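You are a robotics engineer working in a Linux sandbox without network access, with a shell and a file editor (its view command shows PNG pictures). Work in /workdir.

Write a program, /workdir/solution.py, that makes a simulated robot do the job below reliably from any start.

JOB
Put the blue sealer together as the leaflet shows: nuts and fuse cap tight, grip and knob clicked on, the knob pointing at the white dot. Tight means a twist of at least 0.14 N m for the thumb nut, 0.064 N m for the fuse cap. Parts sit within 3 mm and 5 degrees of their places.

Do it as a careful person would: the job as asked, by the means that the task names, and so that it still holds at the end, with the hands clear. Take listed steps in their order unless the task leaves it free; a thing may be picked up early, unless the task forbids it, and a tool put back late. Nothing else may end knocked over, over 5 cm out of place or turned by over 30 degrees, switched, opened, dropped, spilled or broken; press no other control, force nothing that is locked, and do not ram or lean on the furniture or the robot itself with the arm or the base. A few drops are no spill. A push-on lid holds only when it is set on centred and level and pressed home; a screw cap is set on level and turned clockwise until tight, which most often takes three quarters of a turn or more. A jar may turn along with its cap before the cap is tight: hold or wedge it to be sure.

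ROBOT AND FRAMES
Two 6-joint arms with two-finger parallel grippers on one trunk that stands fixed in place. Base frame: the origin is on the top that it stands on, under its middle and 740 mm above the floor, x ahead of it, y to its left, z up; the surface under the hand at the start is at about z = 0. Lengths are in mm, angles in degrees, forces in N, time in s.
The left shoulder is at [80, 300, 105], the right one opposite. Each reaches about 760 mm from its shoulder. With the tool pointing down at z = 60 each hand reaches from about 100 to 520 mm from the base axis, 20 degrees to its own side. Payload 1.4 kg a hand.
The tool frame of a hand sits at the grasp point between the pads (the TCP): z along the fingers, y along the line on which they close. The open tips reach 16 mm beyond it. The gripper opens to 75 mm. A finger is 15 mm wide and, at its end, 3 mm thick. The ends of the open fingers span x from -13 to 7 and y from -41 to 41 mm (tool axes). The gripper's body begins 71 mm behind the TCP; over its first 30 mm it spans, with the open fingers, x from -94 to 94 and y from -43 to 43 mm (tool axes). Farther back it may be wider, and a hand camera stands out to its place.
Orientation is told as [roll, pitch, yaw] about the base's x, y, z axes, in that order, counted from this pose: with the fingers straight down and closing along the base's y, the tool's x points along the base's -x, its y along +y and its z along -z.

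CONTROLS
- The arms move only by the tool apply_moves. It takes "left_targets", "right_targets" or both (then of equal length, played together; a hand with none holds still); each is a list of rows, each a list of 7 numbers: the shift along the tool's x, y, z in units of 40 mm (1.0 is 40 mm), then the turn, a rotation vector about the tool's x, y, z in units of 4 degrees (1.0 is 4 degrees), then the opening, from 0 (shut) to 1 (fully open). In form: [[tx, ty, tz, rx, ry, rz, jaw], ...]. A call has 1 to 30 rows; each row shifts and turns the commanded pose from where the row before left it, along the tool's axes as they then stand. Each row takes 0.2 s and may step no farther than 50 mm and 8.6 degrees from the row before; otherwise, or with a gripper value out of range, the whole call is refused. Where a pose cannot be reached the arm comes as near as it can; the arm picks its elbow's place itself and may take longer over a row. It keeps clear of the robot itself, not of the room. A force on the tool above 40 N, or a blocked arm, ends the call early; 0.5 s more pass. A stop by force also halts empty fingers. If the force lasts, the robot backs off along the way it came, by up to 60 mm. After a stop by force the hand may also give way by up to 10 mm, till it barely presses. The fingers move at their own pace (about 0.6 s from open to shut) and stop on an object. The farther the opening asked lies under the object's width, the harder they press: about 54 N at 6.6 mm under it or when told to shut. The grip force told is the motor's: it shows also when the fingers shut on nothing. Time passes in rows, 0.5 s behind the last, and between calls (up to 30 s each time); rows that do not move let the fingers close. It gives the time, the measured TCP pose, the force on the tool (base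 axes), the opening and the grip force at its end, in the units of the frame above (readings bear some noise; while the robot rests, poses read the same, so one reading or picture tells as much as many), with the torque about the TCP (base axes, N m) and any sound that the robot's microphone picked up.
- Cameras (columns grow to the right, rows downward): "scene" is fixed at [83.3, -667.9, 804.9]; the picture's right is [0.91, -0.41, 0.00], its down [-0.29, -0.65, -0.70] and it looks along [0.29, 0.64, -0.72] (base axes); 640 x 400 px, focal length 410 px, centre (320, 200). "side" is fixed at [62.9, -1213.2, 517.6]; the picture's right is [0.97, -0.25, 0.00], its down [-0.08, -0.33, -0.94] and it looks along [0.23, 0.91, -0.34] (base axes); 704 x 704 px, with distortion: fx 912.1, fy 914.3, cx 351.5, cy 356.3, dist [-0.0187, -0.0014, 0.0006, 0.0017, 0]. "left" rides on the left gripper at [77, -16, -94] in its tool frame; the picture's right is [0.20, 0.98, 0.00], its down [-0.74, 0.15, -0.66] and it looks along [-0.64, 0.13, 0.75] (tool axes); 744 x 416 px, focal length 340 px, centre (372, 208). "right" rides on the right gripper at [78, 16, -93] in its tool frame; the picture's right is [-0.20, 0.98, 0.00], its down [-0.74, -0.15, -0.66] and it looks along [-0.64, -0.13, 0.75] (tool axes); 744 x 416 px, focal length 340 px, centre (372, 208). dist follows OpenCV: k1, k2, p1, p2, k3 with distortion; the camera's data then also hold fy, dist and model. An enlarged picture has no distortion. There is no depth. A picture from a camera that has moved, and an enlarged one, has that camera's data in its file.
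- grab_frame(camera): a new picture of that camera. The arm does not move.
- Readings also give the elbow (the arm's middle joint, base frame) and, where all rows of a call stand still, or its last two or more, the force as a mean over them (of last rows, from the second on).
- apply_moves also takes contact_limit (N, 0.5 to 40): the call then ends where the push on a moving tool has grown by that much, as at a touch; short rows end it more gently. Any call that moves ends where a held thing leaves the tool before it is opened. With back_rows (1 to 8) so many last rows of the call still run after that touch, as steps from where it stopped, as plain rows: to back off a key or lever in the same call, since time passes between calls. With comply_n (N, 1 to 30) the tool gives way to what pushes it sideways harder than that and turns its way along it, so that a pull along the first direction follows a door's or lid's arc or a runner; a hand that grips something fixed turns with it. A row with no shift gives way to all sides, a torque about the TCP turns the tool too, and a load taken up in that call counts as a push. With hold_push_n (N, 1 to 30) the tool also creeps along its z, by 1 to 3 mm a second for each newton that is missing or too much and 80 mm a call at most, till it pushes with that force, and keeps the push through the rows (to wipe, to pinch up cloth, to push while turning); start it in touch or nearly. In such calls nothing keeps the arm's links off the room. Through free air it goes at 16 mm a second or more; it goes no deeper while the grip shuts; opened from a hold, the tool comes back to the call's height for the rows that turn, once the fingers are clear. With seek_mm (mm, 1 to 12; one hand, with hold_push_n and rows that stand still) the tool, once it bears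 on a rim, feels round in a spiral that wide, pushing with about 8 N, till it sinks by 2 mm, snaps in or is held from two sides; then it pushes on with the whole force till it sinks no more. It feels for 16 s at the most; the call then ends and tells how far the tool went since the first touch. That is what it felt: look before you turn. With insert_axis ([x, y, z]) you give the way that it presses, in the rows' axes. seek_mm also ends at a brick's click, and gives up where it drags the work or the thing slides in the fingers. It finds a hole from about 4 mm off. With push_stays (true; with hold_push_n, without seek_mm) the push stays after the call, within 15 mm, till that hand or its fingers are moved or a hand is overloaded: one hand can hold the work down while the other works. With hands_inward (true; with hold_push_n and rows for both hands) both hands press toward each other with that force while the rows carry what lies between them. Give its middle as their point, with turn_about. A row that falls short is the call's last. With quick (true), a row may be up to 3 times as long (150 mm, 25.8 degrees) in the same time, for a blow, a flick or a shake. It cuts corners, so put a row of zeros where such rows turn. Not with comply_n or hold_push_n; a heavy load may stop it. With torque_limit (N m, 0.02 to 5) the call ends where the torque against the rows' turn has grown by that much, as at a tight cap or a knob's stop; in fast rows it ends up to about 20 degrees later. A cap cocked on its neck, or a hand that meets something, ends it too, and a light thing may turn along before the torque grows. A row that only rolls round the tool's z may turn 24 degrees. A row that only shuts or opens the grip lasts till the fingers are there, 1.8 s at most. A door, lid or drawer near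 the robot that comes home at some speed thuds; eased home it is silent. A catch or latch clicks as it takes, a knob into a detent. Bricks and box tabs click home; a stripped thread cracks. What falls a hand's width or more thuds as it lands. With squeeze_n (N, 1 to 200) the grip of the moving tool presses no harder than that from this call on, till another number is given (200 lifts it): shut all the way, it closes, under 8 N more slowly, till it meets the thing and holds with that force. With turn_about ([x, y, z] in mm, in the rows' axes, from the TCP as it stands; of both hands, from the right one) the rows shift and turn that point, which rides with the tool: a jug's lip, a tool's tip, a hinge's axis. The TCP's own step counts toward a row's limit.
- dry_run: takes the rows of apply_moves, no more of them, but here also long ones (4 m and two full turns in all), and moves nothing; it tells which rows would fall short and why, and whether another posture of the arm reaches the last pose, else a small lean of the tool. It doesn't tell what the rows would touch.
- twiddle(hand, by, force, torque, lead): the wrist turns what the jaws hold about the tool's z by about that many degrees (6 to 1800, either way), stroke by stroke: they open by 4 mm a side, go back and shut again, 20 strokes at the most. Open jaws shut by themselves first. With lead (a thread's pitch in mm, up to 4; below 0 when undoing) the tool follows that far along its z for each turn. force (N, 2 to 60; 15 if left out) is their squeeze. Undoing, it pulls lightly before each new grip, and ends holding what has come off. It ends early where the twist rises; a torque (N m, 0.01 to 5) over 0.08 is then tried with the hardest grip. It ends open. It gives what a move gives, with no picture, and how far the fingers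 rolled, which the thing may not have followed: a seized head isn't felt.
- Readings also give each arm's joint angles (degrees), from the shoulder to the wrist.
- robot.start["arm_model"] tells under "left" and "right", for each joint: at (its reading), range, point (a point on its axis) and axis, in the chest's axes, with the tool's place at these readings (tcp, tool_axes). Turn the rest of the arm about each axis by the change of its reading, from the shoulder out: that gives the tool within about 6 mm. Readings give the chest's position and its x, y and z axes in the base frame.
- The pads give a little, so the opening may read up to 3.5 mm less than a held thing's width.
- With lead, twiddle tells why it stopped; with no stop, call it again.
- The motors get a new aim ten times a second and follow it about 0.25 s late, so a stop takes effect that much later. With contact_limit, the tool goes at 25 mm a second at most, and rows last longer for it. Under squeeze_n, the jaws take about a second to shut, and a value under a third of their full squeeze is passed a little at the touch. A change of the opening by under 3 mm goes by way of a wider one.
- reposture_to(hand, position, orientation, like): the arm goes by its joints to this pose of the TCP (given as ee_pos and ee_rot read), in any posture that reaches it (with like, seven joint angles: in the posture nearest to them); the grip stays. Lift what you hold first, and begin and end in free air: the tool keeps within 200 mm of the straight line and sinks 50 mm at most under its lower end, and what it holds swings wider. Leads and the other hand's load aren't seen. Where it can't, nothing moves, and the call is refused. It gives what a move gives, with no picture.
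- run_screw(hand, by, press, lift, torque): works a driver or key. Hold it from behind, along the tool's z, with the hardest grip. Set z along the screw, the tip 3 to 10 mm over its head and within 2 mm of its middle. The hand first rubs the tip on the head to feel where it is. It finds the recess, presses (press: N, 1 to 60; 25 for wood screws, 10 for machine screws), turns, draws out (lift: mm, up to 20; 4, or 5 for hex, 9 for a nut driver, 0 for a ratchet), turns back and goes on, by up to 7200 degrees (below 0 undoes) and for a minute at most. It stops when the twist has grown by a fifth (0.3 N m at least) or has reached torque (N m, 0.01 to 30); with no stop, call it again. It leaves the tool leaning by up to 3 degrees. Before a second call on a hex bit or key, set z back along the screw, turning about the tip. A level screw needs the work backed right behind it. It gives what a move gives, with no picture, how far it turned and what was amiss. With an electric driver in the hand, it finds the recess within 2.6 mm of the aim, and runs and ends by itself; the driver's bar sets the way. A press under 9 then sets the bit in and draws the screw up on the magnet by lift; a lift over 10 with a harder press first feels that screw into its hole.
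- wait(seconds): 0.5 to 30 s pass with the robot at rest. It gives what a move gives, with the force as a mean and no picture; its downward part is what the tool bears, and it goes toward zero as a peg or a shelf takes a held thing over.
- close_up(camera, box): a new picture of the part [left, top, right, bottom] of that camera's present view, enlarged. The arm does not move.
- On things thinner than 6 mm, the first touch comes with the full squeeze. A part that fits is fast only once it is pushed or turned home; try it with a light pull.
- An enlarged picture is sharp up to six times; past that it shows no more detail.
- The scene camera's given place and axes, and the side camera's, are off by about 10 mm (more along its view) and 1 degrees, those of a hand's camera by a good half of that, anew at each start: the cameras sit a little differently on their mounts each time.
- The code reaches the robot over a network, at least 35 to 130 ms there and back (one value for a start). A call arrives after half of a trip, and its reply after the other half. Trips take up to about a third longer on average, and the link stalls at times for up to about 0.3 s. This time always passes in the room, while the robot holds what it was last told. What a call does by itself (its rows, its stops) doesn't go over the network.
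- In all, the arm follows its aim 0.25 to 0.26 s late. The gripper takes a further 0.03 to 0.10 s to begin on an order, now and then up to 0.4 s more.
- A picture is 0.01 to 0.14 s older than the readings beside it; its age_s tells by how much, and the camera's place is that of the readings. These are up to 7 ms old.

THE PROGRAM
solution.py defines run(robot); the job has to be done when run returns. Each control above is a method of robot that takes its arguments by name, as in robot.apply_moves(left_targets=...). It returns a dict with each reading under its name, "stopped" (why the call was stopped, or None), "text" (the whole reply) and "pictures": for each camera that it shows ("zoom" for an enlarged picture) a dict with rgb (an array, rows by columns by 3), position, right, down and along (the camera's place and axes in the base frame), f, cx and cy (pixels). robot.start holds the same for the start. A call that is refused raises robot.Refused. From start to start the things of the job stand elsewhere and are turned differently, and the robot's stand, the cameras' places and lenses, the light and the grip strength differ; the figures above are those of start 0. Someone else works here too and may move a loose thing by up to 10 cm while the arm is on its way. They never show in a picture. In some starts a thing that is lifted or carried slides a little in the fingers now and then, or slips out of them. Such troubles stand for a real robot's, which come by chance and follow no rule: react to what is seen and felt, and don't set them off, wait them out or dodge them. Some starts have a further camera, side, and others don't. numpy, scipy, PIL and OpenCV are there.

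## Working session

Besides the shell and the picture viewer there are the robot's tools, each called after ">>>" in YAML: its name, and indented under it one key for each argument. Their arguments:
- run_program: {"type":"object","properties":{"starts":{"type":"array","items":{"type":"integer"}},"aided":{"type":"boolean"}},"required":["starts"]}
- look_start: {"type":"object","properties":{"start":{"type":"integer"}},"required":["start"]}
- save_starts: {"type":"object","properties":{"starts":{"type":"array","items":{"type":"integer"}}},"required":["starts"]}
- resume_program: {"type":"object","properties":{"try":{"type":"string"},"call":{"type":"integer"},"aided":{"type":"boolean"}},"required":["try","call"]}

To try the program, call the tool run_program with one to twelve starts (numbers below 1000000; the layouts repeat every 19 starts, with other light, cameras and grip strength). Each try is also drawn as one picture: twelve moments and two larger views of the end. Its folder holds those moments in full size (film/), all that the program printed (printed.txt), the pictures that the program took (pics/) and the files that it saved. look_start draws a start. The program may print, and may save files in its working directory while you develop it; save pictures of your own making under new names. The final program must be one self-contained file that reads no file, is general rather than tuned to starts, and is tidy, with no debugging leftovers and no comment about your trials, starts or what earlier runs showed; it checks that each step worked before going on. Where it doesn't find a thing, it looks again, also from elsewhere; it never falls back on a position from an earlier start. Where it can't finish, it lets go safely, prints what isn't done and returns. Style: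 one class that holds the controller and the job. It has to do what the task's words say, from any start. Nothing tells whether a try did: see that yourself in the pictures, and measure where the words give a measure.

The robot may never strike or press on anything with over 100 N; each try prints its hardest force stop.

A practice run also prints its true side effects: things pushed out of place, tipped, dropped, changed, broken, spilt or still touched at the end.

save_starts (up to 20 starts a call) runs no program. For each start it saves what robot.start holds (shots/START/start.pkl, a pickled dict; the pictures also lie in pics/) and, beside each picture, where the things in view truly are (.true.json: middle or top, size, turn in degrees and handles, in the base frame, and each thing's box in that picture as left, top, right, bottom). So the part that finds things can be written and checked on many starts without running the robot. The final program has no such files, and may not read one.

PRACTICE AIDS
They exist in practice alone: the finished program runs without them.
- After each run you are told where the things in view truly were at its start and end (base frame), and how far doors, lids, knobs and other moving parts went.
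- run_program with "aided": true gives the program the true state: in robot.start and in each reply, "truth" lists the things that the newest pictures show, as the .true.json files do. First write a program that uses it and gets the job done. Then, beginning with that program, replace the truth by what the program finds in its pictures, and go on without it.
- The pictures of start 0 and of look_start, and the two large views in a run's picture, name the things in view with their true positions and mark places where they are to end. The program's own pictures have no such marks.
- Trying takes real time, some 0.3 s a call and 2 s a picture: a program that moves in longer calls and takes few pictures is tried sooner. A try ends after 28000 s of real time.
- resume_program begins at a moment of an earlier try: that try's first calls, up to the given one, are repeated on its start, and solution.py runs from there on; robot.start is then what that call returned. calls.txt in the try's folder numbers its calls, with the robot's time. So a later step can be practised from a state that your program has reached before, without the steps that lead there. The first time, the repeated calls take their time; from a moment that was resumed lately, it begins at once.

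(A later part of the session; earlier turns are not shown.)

>>> run_program:
  starts: [19,20,21,22,23,24,25,26,27,28,29,30]
  aided: true

```text
start 19: the program ran to its end; ended at 1943 s after 1305 calls; force stops 0; side effects: none; picture: runs/022_start19/film.png
truly, at the start (base frame, mm): sealer base middle [333.0, 37.0, 45.0], turned -91.0 degrees; insulating bar middle [208.0, 308.0, 7.0], turned -57.0 degrees; heating element middle [378.0, 318.0, 18.0], turned -91.0 degrees; strip cover middle [542.0, 327.0, 8.0], turned -136.0 degrees; clamp strip middle [582.0, -291.0, 4.0], turned -111.0 degrees; clamp strip middle [474.0, -270.0, 4.0], turned 87.0 degrees; fuse middle [314.0, 379.0, 24.0], turned 89.0 degrees; pressure arm middle [117.0, 42.0, 23.0], turned -91.0 degrees; hinge pin middle [204.0, 144.0, 7.0], turned 135.0 degrees; thumb nut middle [259.0, -174.0, 9.0], turned -91.0 degrees; thumb nut middle [176.0, -105.0, 9.0], turned 105.0 degrees; thumb nut middle [450.0, -107.0, 9.0], turned 159.0 degrees; thumb nut middle [422.0, -195.0, 9.0], turned -112.0 degrees; fuse cap middle [232.0, -365.0, 11.0], turned -101.0 degrees; timer knob middle [421.0, -273.0, 9.0], turned -80.0 degrees; palm grip middle [245.0, -238.0, 13.0], turned 89.0 degrees
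truly, at the end (base frame, mm): sealer base middle [333.0, 37.0, 45.0], turned -91.0 degrees; insulating bar middle [357.0, 57.0, 57.0], turned -91.0 degrees; heating element middle [358.0, 57.0, 62.0], turned 89.0 degrees; strip cover middle [357.0, 57.0, 58.0], turned 89.0 degrees; clamp strip middle [332.0, 57.0, 56.0], turned 88.0 degrees; clamp strip middle [383.0, 56.0, 56.0], turned 89.0 degrees; fuse middle [297.0, 116.0, 66.0], turned 59.0 degrees; pressure arm middle [356.0, 44.0, 90.0], turned -91.0 degrees; hinge pin middle [346.0, -88.0, 78.0], turned -87.0 degrees; thumb nut middle [359.0, 149.0, 75.0], turned -93.0 degrees; thumb nut middle [355.0, -35.0, 75.0], turned 63.0 degrees; thumb nut middle [332.0, 57.0, 69.0], turned 117.0 degrees; thumb nut middle [382.0, 57.0, 69.0], turned 59.0 degrees; fuse cap middle [296.0, 116.0, 77.0], turned 39.0 degrees; timer knob middle [294.0, 3.0, 59.0], turned -91.0 degrees; palm grip middle [358.0, 165.0, 116.0], turned 147.0 degrees
Setback: the thumb nut slipped out of the left hand
Setback: the right arm was stopped: out of reach
Setback: there is no place to look from
Setback: the base was not made out
The sealer is put together.
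bar69 element63 nut178 nut219 cover68 strip69 strip52 nut186 nut186 fuse45 knob60 cap120 arm100 pin76 grip72
sim 1942 cpu 295 real 3257 {'apply_moves': 2043, 'grab_frame': 299, 'close_up': 255} calls 1305

start 20: the program ran to its end; ended at 1630 s after 1173 calls; force stops 0; side effects: none; picture: runs/022_start20/film.png
truly, at the start (base frame, mm): sealer base middle [393.0, 136.0, 45.0], turned -92.0 degrees; insulating bar middle [271.0, 129.0, 7.0], turned 80.0 degrees; heating element middle [348.0, 419.0, 18.0], turned -86.0 degrees; strip cover middle [548.0, 400.0, 8.0], turned 13.0 degrees; clamp strip middle [130.0, -61.0, 4.0], turned -142.0 degrees; clamp strip middle [596.0, -160.0, 4.0], turned 144.0 degrees; pressure arm middle [217.0, 239.0, 23.0], turned -89.0 degrees; hinge pin middle [126.0, 190.0, 7.0], turned 146.0 degrees; thumb nut middle [188.0, 52.0, 9.0], turned -95.0 degrees; thumb nut middle [325.0, -57.0, 9.0], turned -74.0 degrees; thumb nut middle [282.0, -23.0, 9.0], turned -2.0 degrees; thumb nut middle [282.0, -128.0, 9.0], turned 146.0 degrees; fuse cap middle [230.0, -84.0, 11.0], turned -79.0 degrees; timer knob middle [393.0, -100.0, 9.0], turned -116.0 degrees; palm grip middle [172.0, -175.0, 13.0], turned 179.0 degrees; black divider middle [393.0, -367.0, 20.0], turned -90.0 degrees
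truly, at the end (base frame, mm): sealer base middle [393.0, 136.0, 45.0], turned -92.0 degrees; insulating bar middle [417.0, 156.0, 57.0], turned 88.0 degrees; heating element middle [416.0, 155.0, 62.0], turned 88.0 degrees; strip cover middle [417.0, 153.0, 58.0], turned -92.0 degrees; clamp strip middle [443.0, 154.0, 56.0], turned -92.0 degrees; clamp strip middle [392.0, 156.0, 56.0], turned -92.0 degrees; pressure arm middle [418.0, 143.0, 90.0], turned -92.0 degrees; hinge pin middle [404.0, 11.0, 78.0], turned -90.0 degrees; thumb nut middle [415.0, 63.0, 75.0], turned -48.0 degrees; thumb nut middle [443.0, 155.0, 69.0], turned -133.0 degrees; thumb nut middle [420.0, 247.0, 75.0], turned 5.0 degrees; thumb nut middle [392.0, 156.0, 69.0], turned 165.0 degrees; fuse cap middle [357.0, 215.0, 77.0], turned -6.0 degrees; timer knob middle [354.0, 102.0, 59.0], turned -93.0 degrees; palm grip middle [422.0, 264.0, 116.0], turned 27.0 degrees; cream divider middle [273.0, -367.0, 20.0], turned -90.0 degrees
Setback: the clamp strip is not where it was
Setback: the hinge pin does not sit right
The sealer is put together.
bar82 element58 nut180 nut173 cover66 strip55 strip94 nut175 nut171 fuse51 knob56 cap122 arm52 pin11 grip70
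sim 1630 cpu 243 real 2802 {'apply_moves': 1777, 'grab_frame': 261, 'close_up': 218} calls 1173

start 21: the program ran to its end; ended at 2617 s after 1596 calls; force stops 0; side effects: none; picture: runs/022_start21/film.png
truly, at the start (base frame, mm): sealer base middle [370.0, 42.0, 45.0], turned -97.0 degrees; insulating bar middle [119.0, 36.0, 7.0], turned 68.0 degrees; heating element middle [396.0, 312.0, 18.0], turned -94.0 degrees; strip cover middle [559.0, 311.0, 8.0], turned -13.0 degrees; clamp strip middle [407.0, -263.0, 4.0], turned -91.0 degrees; clamp strip middle [522.0, -276.0, 4.0], turned -21.0 degrees; fuse middle [336.0, 377.0, 24.0], turned 86.0 degrees; pressure arm middle [236.0, 53.0, 23.0], turned -91.0 degrees; thumb nut middle [160.0, -88.0, 9.0], turned 57.0 degrees; thumb nut middle [311.0, -198.0, 9.0], turned -15.0 degrees; thumb nut middle [420.0, -151.0, 9.0], turned -134.0 degrees; thumb nut middle [244.0, -132.0, 9.0], turned 107.0 degrees; fuse cap middle [309.0, -264.0, 11.0], turned 58.0 degrees; timer knob middle [325.0, -317.0, 9.0], turned 101.0 degrees; palm grip middle [252.0, -275.0, 13.0], turned 87.0 degrees; parts board middle [361.0, 315.0, 12.0], turned -94.0 degrees
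truly, at the end (base frame, mm): sealer base middle [373.0, 45.0, 45.0], turned -98.0 degrees; heating element middle [399.0, 61.0, 62.0], turned 82.0 degrees; strip cover middle [399.0, 61.0, 58.0], turned -98.0 degrees; clamp strip middle [374.0, 65.0, 56.0], turned -98.0 degrees; clamp strip middle [424.0, 57.0, 56.0], turned 82.0 degrees; pressure arm middle [397.0, 48.0, 90.0], turned -98.0 degrees; hinge pin middle [371.0, -81.0, 77.0], turned -98.0 degrees; thumb nut middle [412.0, 152.0, 75.0], turned -58.0 degrees; thumb nut middle [374.0, 65.0, 69.0], turned 177.0 degrees; thumb nut middle [424.0, 58.0, 69.0], turned -134.0 degrees; thumb nut middle [386.0, -30.0, 75.0], turned 69.0 degrees; fuse cap middle [346.0, 127.0, 77.0], turned 80.0 degrees; timer knob middle [330.0, 15.0, 59.0], turned -97.0 degrees; palm grip middle [157.0, 50.0, 13.0], turned 155.0 degrees; cream divider middle [263.0, -451.0, 20.0], turned -102.0 degrees; cream divider middle [303.0, -459.0, 20.0], turned -102.0 degrees
Setback: the insulating bar does not sit right
Setback: the strip cover is not where it was
Setback: the hinge pin was not caught
Setback: the hinge pin was not caught
Setback: the hinge pin could not be taken in a way that suits its place
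Setback: the left arm was stopped: out of reach
ENOUGH
bar58 element60 nut199 nut177 cover79 strip66 strip55 nut191 nut226 fuse44 knob60 cap151 arm60 pin75
sim 2617 cpu 609 real 4236 {'apply_moves': 2524, 'grab_frame': 399, 'close_up': 309} calls 1596

start 22: the program ran to its end; ended at 1755 s after 1232 calls; force stops 0; side effects: none; picture: runs/022_start22/film.png
truly, at the start (base frame, mm): sealer base middle [412.0, 316.0, 45.0], turned -88.0 degrees; insulating bar middle [118.0, 454.0, 7.0], turned -104.0 degrees; heating element middle [308.0, 614.0, 18.0], turned -89.0 degrees; strip cover middle [446.0, 581.0, 8.0], turned 91.0 degrees; clamp strip middle [555.0, 6.0, 4.0], turned 175.0 degrees; clamp strip middle [458.0, 24.0, 4.0], turned -85.0 degrees; pressure arm middle [265.0, 296.0, 23.0], turned -95.0 degrees; hinge pin middle [533.0, 644.0, 7.0], turned -10.0 degrees; thumb nut middle [124.0, 197.0, 9.0], turned -95.0 degrees; thumb nut middle [388.0, 20.0, 9.0], turned 76.0 degrees; thumb nut middle [302.0, 121.0, 9.0], turned 101.0 degrees; thumb nut middle [294.0, 33.0, 9.0], turned 70.0 degrees; fuse cap middle [187.0, 14.0, 11.0], turned -59.0 degrees; timer knob middle [333.0, -18.0, 9.0], turned 7.0 degrees; palm grip middle [98.0, 102.0, 13.0], turned -27.0 degrees; selection case middle [343.0, -402.0, 15.0], turned -90.0 degrees
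truly, at the end (base frame, mm): sealer base middle [413.0, 316.0, 45.0], turned -88.0 degrees; heating element middle [436.0, 336.0, 62.0], turned 92.0 degrees; strip cover middle [435.0, 336.0, 58.0], turned -88.0 degrees; clamp strip middle [411.0, 336.0, 56.0], turned -88.0 degrees; clamp strip middle [462.0, 337.0, 56.0], turned -88.0 degrees; pressure arm middle [437.0, 324.0, 90.0], turned -88.0 degrees; hinge pin middle [433.0, 192.0, 78.0], turned -87.0 degrees; thumb nut middle [410.0, 336.0, 69.0], turned 155.0 degrees; thumb nut middle [433.0, 429.0, 75.0], turned 79.0 degrees; thumb nut middle [439.0, 245.0, 75.0], turned 145.0 degrees; thumb nut middle [461.0, 337.0, 69.0], turned -1.0 degrees; fuse cap middle [372.0, 393.0, 77.0], turned 18.0 degrees; timer knob middle [376.0, 280.0, 59.0], turned -89.0 degrees; palm grip middle [433.0, 445.0, 116.0], turned -85.0 degrees; cream divider middle [273.0, -167.0, 20.0], turned -90.0 degrees; cream divider middle [313.0, -167.0, 20.0], turned -90.0 degrees
Setback: the thumb nut is not where it was
Setback: the base was not made out
Setback: the right arm was stopped: stopped in row 19 (right hand): the arm was blocked; the commanded pose is now the measured one
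The sealer is put together.
bar93 element63 nut184 nut166 cover54 strip51 strip57 nut181 nut176 fuse57 knob58 cap120 arm62 pin87 grip78
sim 1755 cpu 258 real 3082 {'apply_moves': 1965, 'grab_frame': 279, 'close_up': 237} calls 1232

start 23: the program ran to its end; ended at 2385 s after 1408 calls; force stops 0; side effects: none; picture: runs/022_start23/film.png
truly, at the start (base frame, mm): sealer base middle [381.0, 38.0, 45.0], turned -83.0 degrees; insulating bar middle [136.0, 138.0, 7.0], turned -108.0 degrees; heating element middle [391.0, 318.0, 18.0], turned -91.0 degrees; strip cover middle [509.0, 348.0, 8.0], turned -95.0 degrees; clamp strip middle [451.0, -338.0, 4.0], turned -86.0 degrees; clamp strip middle [598.0, -246.0, 4.0], turned 22.0 degrees; fuse middle [327.0, 379.0, 24.0], turned 89.0 degrees; pressure arm middle [227.0, 24.0, 23.0], turned -90.0 degrees; hinge pin middle [105.0, 123.0, 7.0], turned -17.0 degrees; thumb nut middle [110.0, -59.0, 9.0], turned -91.0 degrees; thumb nut middle [409.0, -194.0, 9.0], turned 139.0 degrees; thumb nut middle [489.0, -242.0, 9.0], turned 179.0 degrees; fuse cap middle [247.0, -172.0, 11.0], turned -93.0 degrees; timer knob middle [305.0, -321.0, 9.0], turned 37.0 degrees; palm grip middle [214.0, -302.0, 13.0], turned -87.0 degrees; parts board middle [356.0, 319.0, 12.0], turned -91.0 degrees
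truly, at the end (base frame, mm): sealer base middle [381.0, 38.0, 45.0], turned -83.0 degrees; insulating bar middle [403.0, 61.0, 57.0], turned -83.0 degrees; heating element middle [403.0, 61.0, 62.0], turned 97.0 degrees; strip cover middle [403.0, 61.0, 58.0], turned 97.0 degrees; clamp strip middle [377.0, 58.0, 56.0], turned 97.0 degrees; clamp strip middle [428.0, 64.0, 56.0], turned 97.0 degrees; fuse middle [334.0, 111.0, 66.0], turned 23.0 degrees; pressure arm middle [405.0, 47.0, 90.0], turned -83.0 degrees; hinge pin middle [75.0, 138.0, 7.0], turned 175.0 degrees; thumb nut middle [377.0, 58.0, 69.0], turned 43.0 degrees; thumb nut middle [391.0, 152.0, 75.0], turned 148.0 degrees; thumb nut middle [414.0, -31.0, 75.0], turned 135.0 degrees; thumb nut middle [428.0, 64.0, 69.0], turned 157.0 degrees; fuse cap middle [334.0, 111.0, 77.0], turned -88.0 degrees; timer knob middle [348.0, -2.0, 59.0], turned -83.0 degrees; palm grip middle [214.0, -302.0, 13.0], turned -87.0 degrees
Setback: the insulating bar does not sit right
Setback: the fuse cap is not where it was
Setback: the hinge pin was not caught
Setback: the hinge pin was not caught
Setback: the hinge pin was not caught
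Setback: the left arm was stopped: stopped in row 8 (left hand): the arm was blocked (forearm on something outside); the commanded pose is now the measured one
Setback: the hinge pin was not caught
Setback: the hinge pin was not caught
Setback: the left arm was stopped: stopped in row 5 (left hand): the arm was blocked; the commanded pose is now the measured one
Setback: the hinge pin was not caught
Setback: the left arm was stopped: stopped in row 13 (left hand): the arm was blocked; the commanded pose is now the measured one
Setback: the hinge pin was not caught
Setback: the right arm was stopped: out of reach
Setback: the hinge pin could not be taken in a way that suits its place
Not done: hinge pin, palm grip.
bar54 element55 nut193 nut179 cover62 strip61 strip63 nut184 nut188 fuse47 knob59 cap124 arm56
sim 2385 cpu 542 real 3904 {'apply_moves': 2340, 'grab_frame': 337, 'close_up': 267} calls 1408

start 24: the program ran to its end; ended at 2099 s after 1402 calls; force stops 0; side effects: none; picture: runs/022_start24/film.png
truly, at the start (base frame, mm): sealer base middle [409.0, 231.0, 45.0], turned -90.0 degrees; insulating bar middle [60.0, 463.0, 7.0], turned -107.0 degrees; heating element middle [392.0, 503.0, 18.0], turned -93.0 degrees; strip cover middle [574.0, 512.0, 8.0], turned 54.0 degrees; clamp strip middle [403.0, -23.0, 4.0], turned -89.0 degrees; clamp strip middle [553.0, -106.0, 4.0], turned 29.0 degrees; fuse middle [330.0, 566.0, 24.0], turned 87.0 degrees; pressure arm middle [220.0, 190.0, 23.0], turned -91.0 degrees; hinge pin middle [143.0, 248.0, 7.0], turned 125.0 degrees; thumb nut middle [284.0, 72.0, 9.0], turned 107.0 degrees; thumb nut middle [293.0, -29.0, 9.0], turned 70.0 degrees; thumb nut middle [327.0, 49.0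, 9.0], turned -178.0 degrees; thumb nut middle [267.0, 122.0, 9.0], turned -127.0 degrees; fuse cap middle [173.0, -74.0, 11.0], turned 77.0 degrees; timer knob middle [381.0, -129.0, 9.0], turned -2.0 degrees; palm grip middle [228.0, -15.0, 13.0], turned -63.0 degrees
truly, at the end (base frame, mm): sealer base middle [409.0, 230.0, 45.0], turned -90.0 degrees; insulating bar middle [434.0, 251.0, 57.0], turned 90.0 degrees; heating element middle [433.0, 251.0, 62.0], turned 90.0 degrees; strip cover middle [434.0, 250.0, 58.0], turned -90.0 degrees; clamp strip middle [459.0, 250.0, 56.0], turned -90.0 degrees; clamp strip middle [409.0, 250.0, 56.0], turned 90.0 degrees; fuse middle [371.0, 309.0, 66.0], turned 120.0 degrees; pressure arm middle [433.0, 238.0, 90.0], turned -90.0 degrees; hinge pin middle [423.0, 106.0, 78.0], turned -90.0 degrees; thumb nut middle [433.0, 158.0, 75.0], turned 134.0 degrees; thumb nut middle [459.0, 250.0, 69.0], turned 5.0 degrees; thumb nut middle [433.0, 342.0, 75.0], turned 179.0 degrees; thumb nut middle [408.0, 250.0, 69.0], turned -127.0 degrees; fuse cap middle [371.0, 309.0, 77.0], turned 136.0 degrees; timer knob middle [371.0, 196.0, 59.0], turned -93.0 degrees; palm grip middle [433.0, 359.0, 116.0], turned -19.0 degrees
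Setback: the insulating bar was not caught
Setback: the right arm was stopped: out of reach
Setback: the timer knob does not sit right
Setback: the hinge pin does not sit right
Setback: the hinge pin is not where it was
Setback: the hinge pin is not where it was
Setback: the hinge pin is not where it was
Setback: the hinge pin was not caught
Setback: the hinge pin is not where it was
Setback: the hinge pin is not where it was
The sealer is put together.
bar120 element55 nut193 nut175 cover70 strip52 strip90 nut186 nut228 fuse50 knob10 cap110 arm51 pin75 grip87
sim 2099 cpu 313 real 3460 {'apply_moves': 2225, 'grab_frame': 306, 'close_up': 265} calls 1402

start 25: the program ran to its end; ended at 2040 s after 1509 calls; force stops 0; side effects: none; picture: runs/022_start25/film.png
truly, at the start (base frame, mm): sealer base middle [408.0, -2.0, 45.0], turned -88.0 degrees; insulating bar middle [163.0, 260.0, 7.0], turned -56.0 degrees; heating element middle [356.0, 288.0, 18.0], turned -100.0 degrees; strip cover middle [498.0, 325.0, 8.0], turned -16.0 degrees; clamp strip middle [218.0, -341.0, 4.0], turned 178.0 degrees; clamp strip middle [592.0, -256.0, 4.0], turned -54.0 degrees; fuse middle [302.0, 358.0, 24.0], turned 80.0 degrees; pressure arm middle [154.0, 29.0, 23.0], turned -79.0 degrees; hinge pin middle [297.0, 285.0, 15.0], turned 94.0 degrees; thumb nut middle [284.0, -82.0, 9.0], turned -38.0 degrees; thumb nut middle [255.0, -133.0, 9.0], turned -84.0 degrees; thumb nut middle [294.0, -184.0, 9.0], turned 14.0 degrees; thumb nut middle [296.0, -241.0, 9.0], turned -164.0 degrees; fuse cap middle [419.0, -284.0, 11.0], turned 31.0 degrees; timer knob middle [358.0, -253.0, 9.0], turned -10.0 degrees; palm grip middle [83.0, -154.0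, 13.0], turned -16.0 degrees
truly, at the end (base frame, mm): sealer base middle [408.0, -2.0, 45.0], turned -88.0 degrees; insulating bar middle [432.0, 19.0, 57.0], turned 92.0 degrees; heating element middle [432.0, 19.0, 62.0], turned 92.0 degrees; strip cover middle [433.0, 4.0, 58.0], turned -88.0 degrees; clamp strip middle [457.0, 20.0, 56.0], turned 93.0 degrees; clamp strip middle [407.0, 18.0, 56.0], turned 92.0 degrees; fuse middle [367.0, 75.0, 66.0], turned 49.0 degrees; pressure arm middle [432.0, 6.0, 90.0], turned -88.0 degrees; hinge pin middle [429.0, -126.0, 78.0], turned -87.0 degrees; thumb nut middle [428.0, 111.0, 75.0], turned -35.0 degrees; thumb nut middle [457.0, 20.0, 69.0], turned -109.0 degrees; thumb nut middle [406.0, 18.0, 69.0], turned -29.0 degrees; thumb nut middle [435.0, -73.0, 75.0], turned -179.0 degrees; fuse cap middle [367.0, 74.0, 77.0], turned 47.0 degrees; timer knob middle [372.0, -38.0, 59.0], turned -89.0 degrees; palm grip middle [428.0, 127.0, 116.0], turned 47.0 degrees
Setback: the right arm was stopped: out of reach
Setback: the left arm was stopped: stopped in row 6 (left hand): the arm was blocked; the commanded pose is now the measured one
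Setback: the fuse is not where it was
Setback: the fuse cap is not down on its seat
Setback: the left arm was stopped: stopped in row 3 (left hand): the arm was blocked (forearm on something outside); the commanded pose is now the measured one
Setback: the hinge pin has shifted too far in the fingers
The sealer is put together.
bar94 element65 nut188 nut175 cover64 strip56 strip60 nut221 nut175 fuse42 knob49 cap37 arm91 pin86 grip104
sim 2040 cpu 285 real 3518 {'apply_moves': 2327, 'grab_frame': 305, 'close_up': 266} calls 1509

start 26: the program ran to its end; ended at 805 s after 436 calls; force stops 0; side effects: ss cover is still touched; picture: runs/022_start26/film.png
truly, at the start (base frame, mm): sealer base middle [408.0, 25.0, 45.0], turned -84.0 degrees; insulating bar middle [204.0, 266.0, 7.0], turned -64.0 degrees; heating element middle [387.0, 298.0, 18.0], turned -102.0 degrees; strip cover middle [599.0, 333.0, 8.0], turned -70.0 degrees; clamp strip middle [430.0, -216.0, 4.0], turned -98.0 degrees; clamp strip middle [528.0, -298.0, 4.0], turned 113.0 degrees; fuse middle [336.0, 370.0, 24.0], turned 78.0 degrees; pressure arm middle [192.0, 13.0, 23.0], turned 72.0 degrees; hinge pin middle [289.0, 372.0, 7.0], turned -157.0 degrees; thumb nut middle [291.0, -168.0, 9.0], turned 175.0 degrees; thumb nut middle [294.0, -252.0, 9.0], turned 118.0 degrees; thumb nut middle [380.0, -210.0, 9.0], turned -140.0 degrees; thumb nut middle [331.0, -186.0, 9.0], turned 105.0 degrees; fuse cap middle [387.0, -326.0, 11.0], turned -147.0 degrees; timer knob middle [457.0, -342.0, 9.0], turned -115.0 degrees; palm grip middle [187.0, -190.0, 13.0], turned -109.0 degrees
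truly, at the end (base frame, mm): sealer base middle [408.0, 25.0, 45.0], turned -83.0 degrees; insulating bar middle [430.0, 47.0, 57.0], turned -83.0 degrees; heating element middle [430.0, 48.0, 62.0], turned 97.0 degrees; strip cover middle [215.0, 254.0, 638.0], turned -137.0 degrees; clamp strip middle [430.0, -216.0, 4.0], turned -98.0 degrees; clamp strip middle [528.0, -298.0, 4.0], turned 113.0 degrees; fuse middle [336.0, 370.0, 24.0], turned 78.0 degrees; pressure arm middle [192.0, 13.0, 23.0], turned 72.0 degrees; hinge pin middle [289.0, 372.0, 7.0], turned -157.0 degrees; thumb nut middle [441.0, -44.0, 75.0], turned 150.0 degrees; thumb nut middle [294.0, -252.0, 9.0], turned 118.0 degrees; thumb nut middle [380.0, -210.0, 9.0], turned -140.0 degrees; thumb nut middle [419.0, 139.0, 75.0], turned 110.0 degrees; fuse cap middle [387.0, -326.0, 11.0], turned -147.0 degrees; timer knob middle [457.0, -342.0, 9.0], turned -115.0 degrees; palm grip middle [187.0, -190.0, 13.0], turned -109.0 degrees
Setback: there is no free way
Setback: the left arm was stopped: out of reach
Setback: the strip cover was not caught
Setback: there is no free way
Setback: the left arm was stopped: out of reach
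Setback: there is no free way
Setback: there is no free way
Setback: there is no free way
Setback: there is no free way
Setback: there is no free way
Setback: there is no free way
Setback: there is no free way
Setback: there is no free way
Setback: there is no free way
Setback: there is no free way
Setback: there is no free way
Not done: strip cover, clamp strip, clamp strip, thumb nut, thumb nut, fuse, timer knob, fuse cap, pressure arm, hinge pin, palm grip.
bar126 element58 nut193 nut187
sim 804 cpu 173 real 1468 {'apply_moves': 790, 'grab_frame': 99, 'close_up': 82} calls 436

start 27: the program ran to its end; ended at 2143 s after 1489 calls; force stops 0; side effects: none; picture: runs/022_start27/film.png
truly, at the start (base frame, mm): sealer base middle [404.0, 235.0, 45.0], turned -93.0 degrees; heating element middle [405.0, 511.0, 18.0], turned -89.0 degrees; strip cover middle [524.0, 559.0, 8.0], turned 116.0 degrees; clamp strip middle [168.0, 113.0, 4.0], turned 74.0 degrees; clamp strip middle [560.0, -91.0, 4.0], turned -131.0 degrees; fuse middle [339.0, 570.0, 24.0], turned 91.0 degrees; pressure arm middle [244.0, 340.0, 23.0], turned 97.0 degrees; hinge pin middle [325.0, 450.0, 16.0], turned 2.0 degrees; thumb nut middle [289.0, 136.0, 9.0], turned -133.0 degrees; thumb nut middle [348.0, -85.0, 9.0], turned 83.0 degrees; thumb nut middle [278.0, -1.0, 9.0], turned 155.0 degrees; thumb nut middle [434.0, -37.0, 9.0], turned -32.0 degrees; fuse cap middle [304.0, -119.0, 11.0], turned -163.0 degrees; timer knob middle [400.0, -132.0, 9.0], turned 110.0 degrees; palm grip middle [165.0, -15.0, 13.0], turned -175.0 degrees; black divider middle [393.0, -267.0, 20.0], turned -90.0 degrees
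truly, at the end (base frame, mm): sealer base middle [404.0, 235.0, 45.0], turned -93.0 degrees; insulating bar middle [429.0, 254.0, 57.0], turned -93.0 degrees; heating element middle [430.0, 254.0, 62.0], turned 86.0 degrees; strip cover middle [429.0, 253.0, 58.0], turned 87.0 degrees; clamp strip middle [454.0, 253.0, 56.0], turned 87.0 degrees; clamp strip middle [405.0, 255.0, 56.0], turned -93.0 degrees; fuse middle [371.0, 315.0, 66.0], turned 43.0 degrees; pressure arm middle [429.0, 241.0, 90.0], turned -93.0 degrees; hinge pin middle [414.0, 109.0, 78.0], turned -92.0 degrees; thumb nut middle [424.0, 162.0, 75.0], turned -123.0 degrees; thumb nut middle [455.0, 252.0, 69.0], turned 98.0 degrees; thumb nut middle [435.0, 346.0, 75.0], turned 156.0 degrees; thumb nut middle [404.0, 255.0, 69.0], turned -29.0 degrees; fuse cap middle [371.0, 315.0, 77.0], turned -107.0 degrees; timer knob middle [364.0, 203.0, 59.0], turned -94.0 degrees; palm grip middle [436.0, 362.0, 116.0], turned -119.0 degrees
Setback: the fingers lost the thumb nut
Setback: the fingers lost the thumb nut
Setback: the right arm was stopped: out of reach
Setback: the clamp strip was not caught
Setback: the pressure arm does not go in
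The sealer is put together.
bar79 element69 nut200 nut44 cover106 strip50 strip117 nut195 nut176 fuse45 knob101 cap121 arm71 pin109 grip74
sim 2142 cpu 329 real 3719 {'apply_moves': 2414, 'grab_frame': 315, 'close_up': 258} calls 1489

start 28: the program ran to its end; ended at 2049 s after 1040 calls; force stops 0; side effects: none; picture: runs/022_start28/film.png
truly, at the start (base frame, mm): sealer base middle [357.0, 343.0, 45.0], turned -87.0 degrees; insulating bar middle [72.0, 513.0, 7.0], turned 66.0 degrees; heating element middle [334.0, 613.0, 18.0], turned -87.0 degrees; strip cover middle [445.0, 580.0, 8.0], turned -73.0 degrees; clamp strip middle [440.0, 79.0, 4.0], turned -62.0 degrees; clamp strip middle [593.0, 27.0, 4.0], turned -83.0 degrees; pressure arm middle [189.0, 299.0, 23.0], turned 73.0 degrees; hinge pin middle [484.0, 519.0, 7.0], turned 176.0 degrees; thumb nut middle [278.0, 159.0, 9.0], turned 79.0 degrees; thumb nut middle [312.0, 24.0, 9.0], turned 93.0 degrees; thumb nut middle [319.0, 152.0, 9.0], turned 62.0 degrees; thumb nut middle [360.0, 108.0, 9.0], turned 148.0 degrees; fuse cap middle [130.0, 77.0, 11.0], turned -97.0 degrees; timer knob middle [355.0, 58.0, 9.0], turned 98.0 degrees; palm grip middle [249.0, 78.0, 13.0], turned 95.0 degrees; black divider middle [393.0, -167.0, 20.0], turned -90.0 degrees
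truly, at the end (base frame, mm): sealer base middle [356.0, 343.0, 45.0], turned -87.0 degrees; insulating bar middle [379.0, 364.0, 57.0], turned -87.0 degrees; heating element middle [379.0, 364.0, 62.0], turned -87.0 degrees; strip cover middle [379.0, 364.0, 58.0], turned -87.0 degrees; clamp strip middle [404.0, 365.0, 56.0], turned 93.0 degrees; clamp strip middle [548.0, 37.0, 4.0], turned -97.0 degrees; pressure arm middle [189.0, 299.0, 23.0], turned 73.0 degrees; hinge pin middle [488.0, 518.0, 7.0], turned 177.0 degrees; thumb nut middle [384.0, 272.0, 75.0], turned 108.0 degrees; thumb nut middle [374.0, 456.0, 75.0], turned 52.0 degrees; fuse cap middle [130.0, 77.0, 11.0], turned -97.0 degrees; palm grip middle [249.0, 78.0, 13.0], turned 95.0 degrees; cream divider middle [276.0, -165.0, 20.0], turned -92.0 degrees; cream divider middle [315.0, -166.0, 20.0], turned -92.0 degrees; selection case middle [343.0, -402.0, 15.0], turned -90.0 degrees; black divider middle [355.0, -168.0, 20.0], turned -92.0 degrees
Setback: the left arm was stopped: out of reach
Setback: the clamp strip is not where it was
Setback: the clamp strip is not where it was
Setback: the clamp strip was not caught
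Setback: the clamp strip slipped out of the left hand
Setback: the clamp strip can't be reached
Setback: the clamp strip was not caught
Setback: the clamp strip could not be taken in a way that suits its place
Setback: the clamp strip could not be taken in a way that suits its place
Setback: the clamp strip was not caught
Setback: the clamp strip was not caught
Setback: the clamp strip was not caught
Not done: clamp strip, thumb nut, thumb nut, fuse, timer knob, fuse cap, pressure arm, hinge pin, palm grip.
bar70 element52 nut189 nut188 cover62 strip56
sim 2049 cpu 533 real 3105 {'apply_moves': 1743, 'grab_frame': 235, 'close_up': 208} calls 1040

start 29: the program ran to its end; ended at 2618 s after 1502 calls; force stops 0; side effects: none; picture: runs/022_start29/film.png
truly, at the start (base frame, mm): sealer base middle [386.0, 220.0, 45.0], turned -88.0 degrees; insulating bar middle [170.0, 451.0, 7.0], turned -100.0 degrees; heating element middle [372.0, 503.0, 18.0], turned -91.0 degrees; strip cover middle [617.0, 476.0, 8.0], turned 165.0 degrees; clamp strip middle [390.0, -28.0, 4.0], turned -91.0 degrees; clamp strip middle [462.0, -57.0, 4.0], turned -81.0 degrees; fuse middle [308.0, 564.0, 24.0], turned 89.0 degrees; pressure arm middle [192.0, 219.0, 23.0], turned -93.0 degrees; hinge pin middle [455.0, 436.0, 7.0], turned 106.0 degrees; thumb nut middle [289.0, 148.0, 9.0], turned -8.0 degrees; thumb nut middle [287.0, 77.0, 9.0], turned -93.0 degrees; thumb nut middle [311.0, 33.0, 9.0], turned 88.0 degrees; thumb nut middle [333.0, -8.0, 9.0], turned 70.0 degrees; fuse cap middle [248.0, -18.0, 11.0], turned 117.0 degrees; timer knob middle [345.0, -72.0, 9.0], turned 168.0 degrees; palm grip middle [112.0, -2.0, 13.0], turned 140.0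 degrees
truly, at the end (base frame, mm): sealer base middle [386.0, 222.0, 45.0], turned -83.0 degrees; insulating bar middle [407.0, 244.0, 57.0], turned -83.0 degrees; heating element middle [408.0, 245.0, 62.0], turned -82.0 degrees; strip cover middle [408.0, 245.0, 58.0], turned 97.0 degrees; clamp strip middle [432.0, 247.0, 56.0], turned -82.0 degrees; clamp strip middle [382.0, 241.0, 56.0], turned -83.0 degrees; fuse middle [338.0, 294.0, 66.0], turned 22.0 degrees; pressure arm middle [409.0, 231.0, 90.0], turned -82.0 degrees; hinge pin middle [464.0, 454.0, 7.0], turned -30.0 degrees; thumb nut middle [433.0, 248.0, 69.0], turned -54.0 degrees; thumb nut middle [395.0, 336.0, 75.0], turned -79.0 degrees; thumb nut middle [419.0, 153.0, 75.0], turned -126.0 degrees; thumb nut middle [382.0, 241.0, 69.0], turned 96.0 degrees; fuse cap middle [338.0, 294.0, 77.0], turned -174.0 degrees; timer knob middle [353.0, 182.0, 59.0], turned -84.0 degrees; palm grip middle [112.0, -2.0, 13.0], turned 140.0 degrees
Setback: the insulating bar does not sit right
Setback: the left arm was stopped: out of reach
Setback: the heating element is not where it was
Setback: the heating element is not where it was
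Setback: the thumb nut was not caught
Setback: the left arm was stopped: out of reach
Setback: the hinge pin was not caught
Setback: the hinge pin was not caught
Setback: the hinge pin was not caught
Setback: the hinge pin was not caught
Setback: the hinge pin was not caught
Setback: the hinge pin was not caught
Setback: the hinge pin was not caught
Setback: the hinge pin was not caught
Setback: the hinge pin was not caught
ENOUGH
bar65 element55 nut144 nut187 cover112 strip60 strip64 nut209 nut210 fuse48 knob67 cap141 arm57
sim 2618 cpu 611 real 4212 {'apply_moves': 2553, 'grab_frame': 343, 'close_up': 298} calls 1502

start 30: the program ran to its end; ended at 2529 s after 1677 calls; force stops 0; side effects: none; picture: runs/022_start30/film.png
truly, at the start (base frame, mm): sealer base middle [406.0, 331.0, 45.0], turned -92.0 degrees; insulating bar middle [101.0, 547.0, 7.0], turned -89.0 degrees; heating element middle [331.0, 618.0, 18.0], turned -82.0 degrees; strip cover middle [526.0, 635.0, 8.0], turned -118.0 degrees; clamp strip middle [440.0, 11.0, 4.0], turned 97.0 degrees; clamp strip middle [585.0, 25.0, 4.0], turned -125.0 degrees; fuse middle [258.0, 669.0, 24.0], turned 98.0 degrees; pressure arm middle [199.0, 282.0, 23.0], turned -105.0 degrees; hinge pin middle [77.0, 523.0, 7.0], turned 169.0 degrees; thumb nut middle [288.0, 130.0, 9.0], turned -106.0 degrees; thumb nut middle [189.0, 78.0, 9.0], turned 89.0 degrees; thumb nut middle [442.0, 125.0, 9.0], turned -31.0 degrees; thumb nut middle [351.0, 133.0, 9.0], turned -78.0 degrees; fuse cap middle [268.0, -43.0, 11.0], turned -10.0 degrees; timer knob middle [329.0, 53.0, 9.0], turned -76.0 degrees; palm grip middle [53.0, 159.0, 13.0], turned 162.0 degrees
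truly, at the end (base frame, mm): sealer base middle [405.0, 331.0, 45.0], turned -91.0 degrees; insulating bar middle [430.0, 350.0, 57.0], turned -91.0 degrees; heating element middle [430.0, 350.0, 62.0], turned -92.0 degrees; strip cover middle [430.0, 351.0, 58.0], turned -91.0 degrees; clamp strip middle [456.0, 350.0, 56.0], turned -91.0 degrees; clamp strip middle [405.0, 350.0, 56.0], turned -91.0 degrees; fuse middle [370.0, 409.0, 66.0], turned 74.0 degrees; pressure arm middle [431.0, 338.0, 90.0], turned -92.0 degrees; hinge pin middle [416.0, 206.0, 78.0], turned 89.0 degrees; thumb nut middle [405.0, 351.0, 69.0], turned -86.0 degrees; thumb nut middle [432.0, 442.0, 75.0], turned 105.0 degrees; thumb nut middle [455.0, 349.0, 69.0], turned 109.0 degrees; thumb nut middle [428.0, 258.0, 75.0], turned -51.0 degrees; fuse cap middle [369.0, 410.0, 77.0], turned 48.0 degrees; timer knob middle [367.0, 297.0, 59.0], turned -92.0 degrees; palm grip middle [436.0, 459.0, 117.0], turned 177.0 degrees
Setback: the clamp strip was not caught
Setback: the clamp strip slipped out of the right hand
Setback: the clamp strip was not caught
Setback: the right arm was stopped: out of reach
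Setback: the thumb nut does not go in
Setback: the palm grip was not caught
Setback: the left arm was stopped: out of reach
Setback: the palm grip was not caught
Setback: the left arm was stopped: out of reach
Setback: the right arm was stopped: out of reach
Setback: the palm grip does not go in
The sealer is put together.
bar77 element60 nut186 nut225 cover64 strip61 strip99 nut179 nut177 fuse51 knob59 cap126 arm55 pin86 grip88
sim 2529 cpu 351 real 4118 {'apply_moves': 2686, 'grab_frame': 372, 'close_up': 321} calls 1677
```

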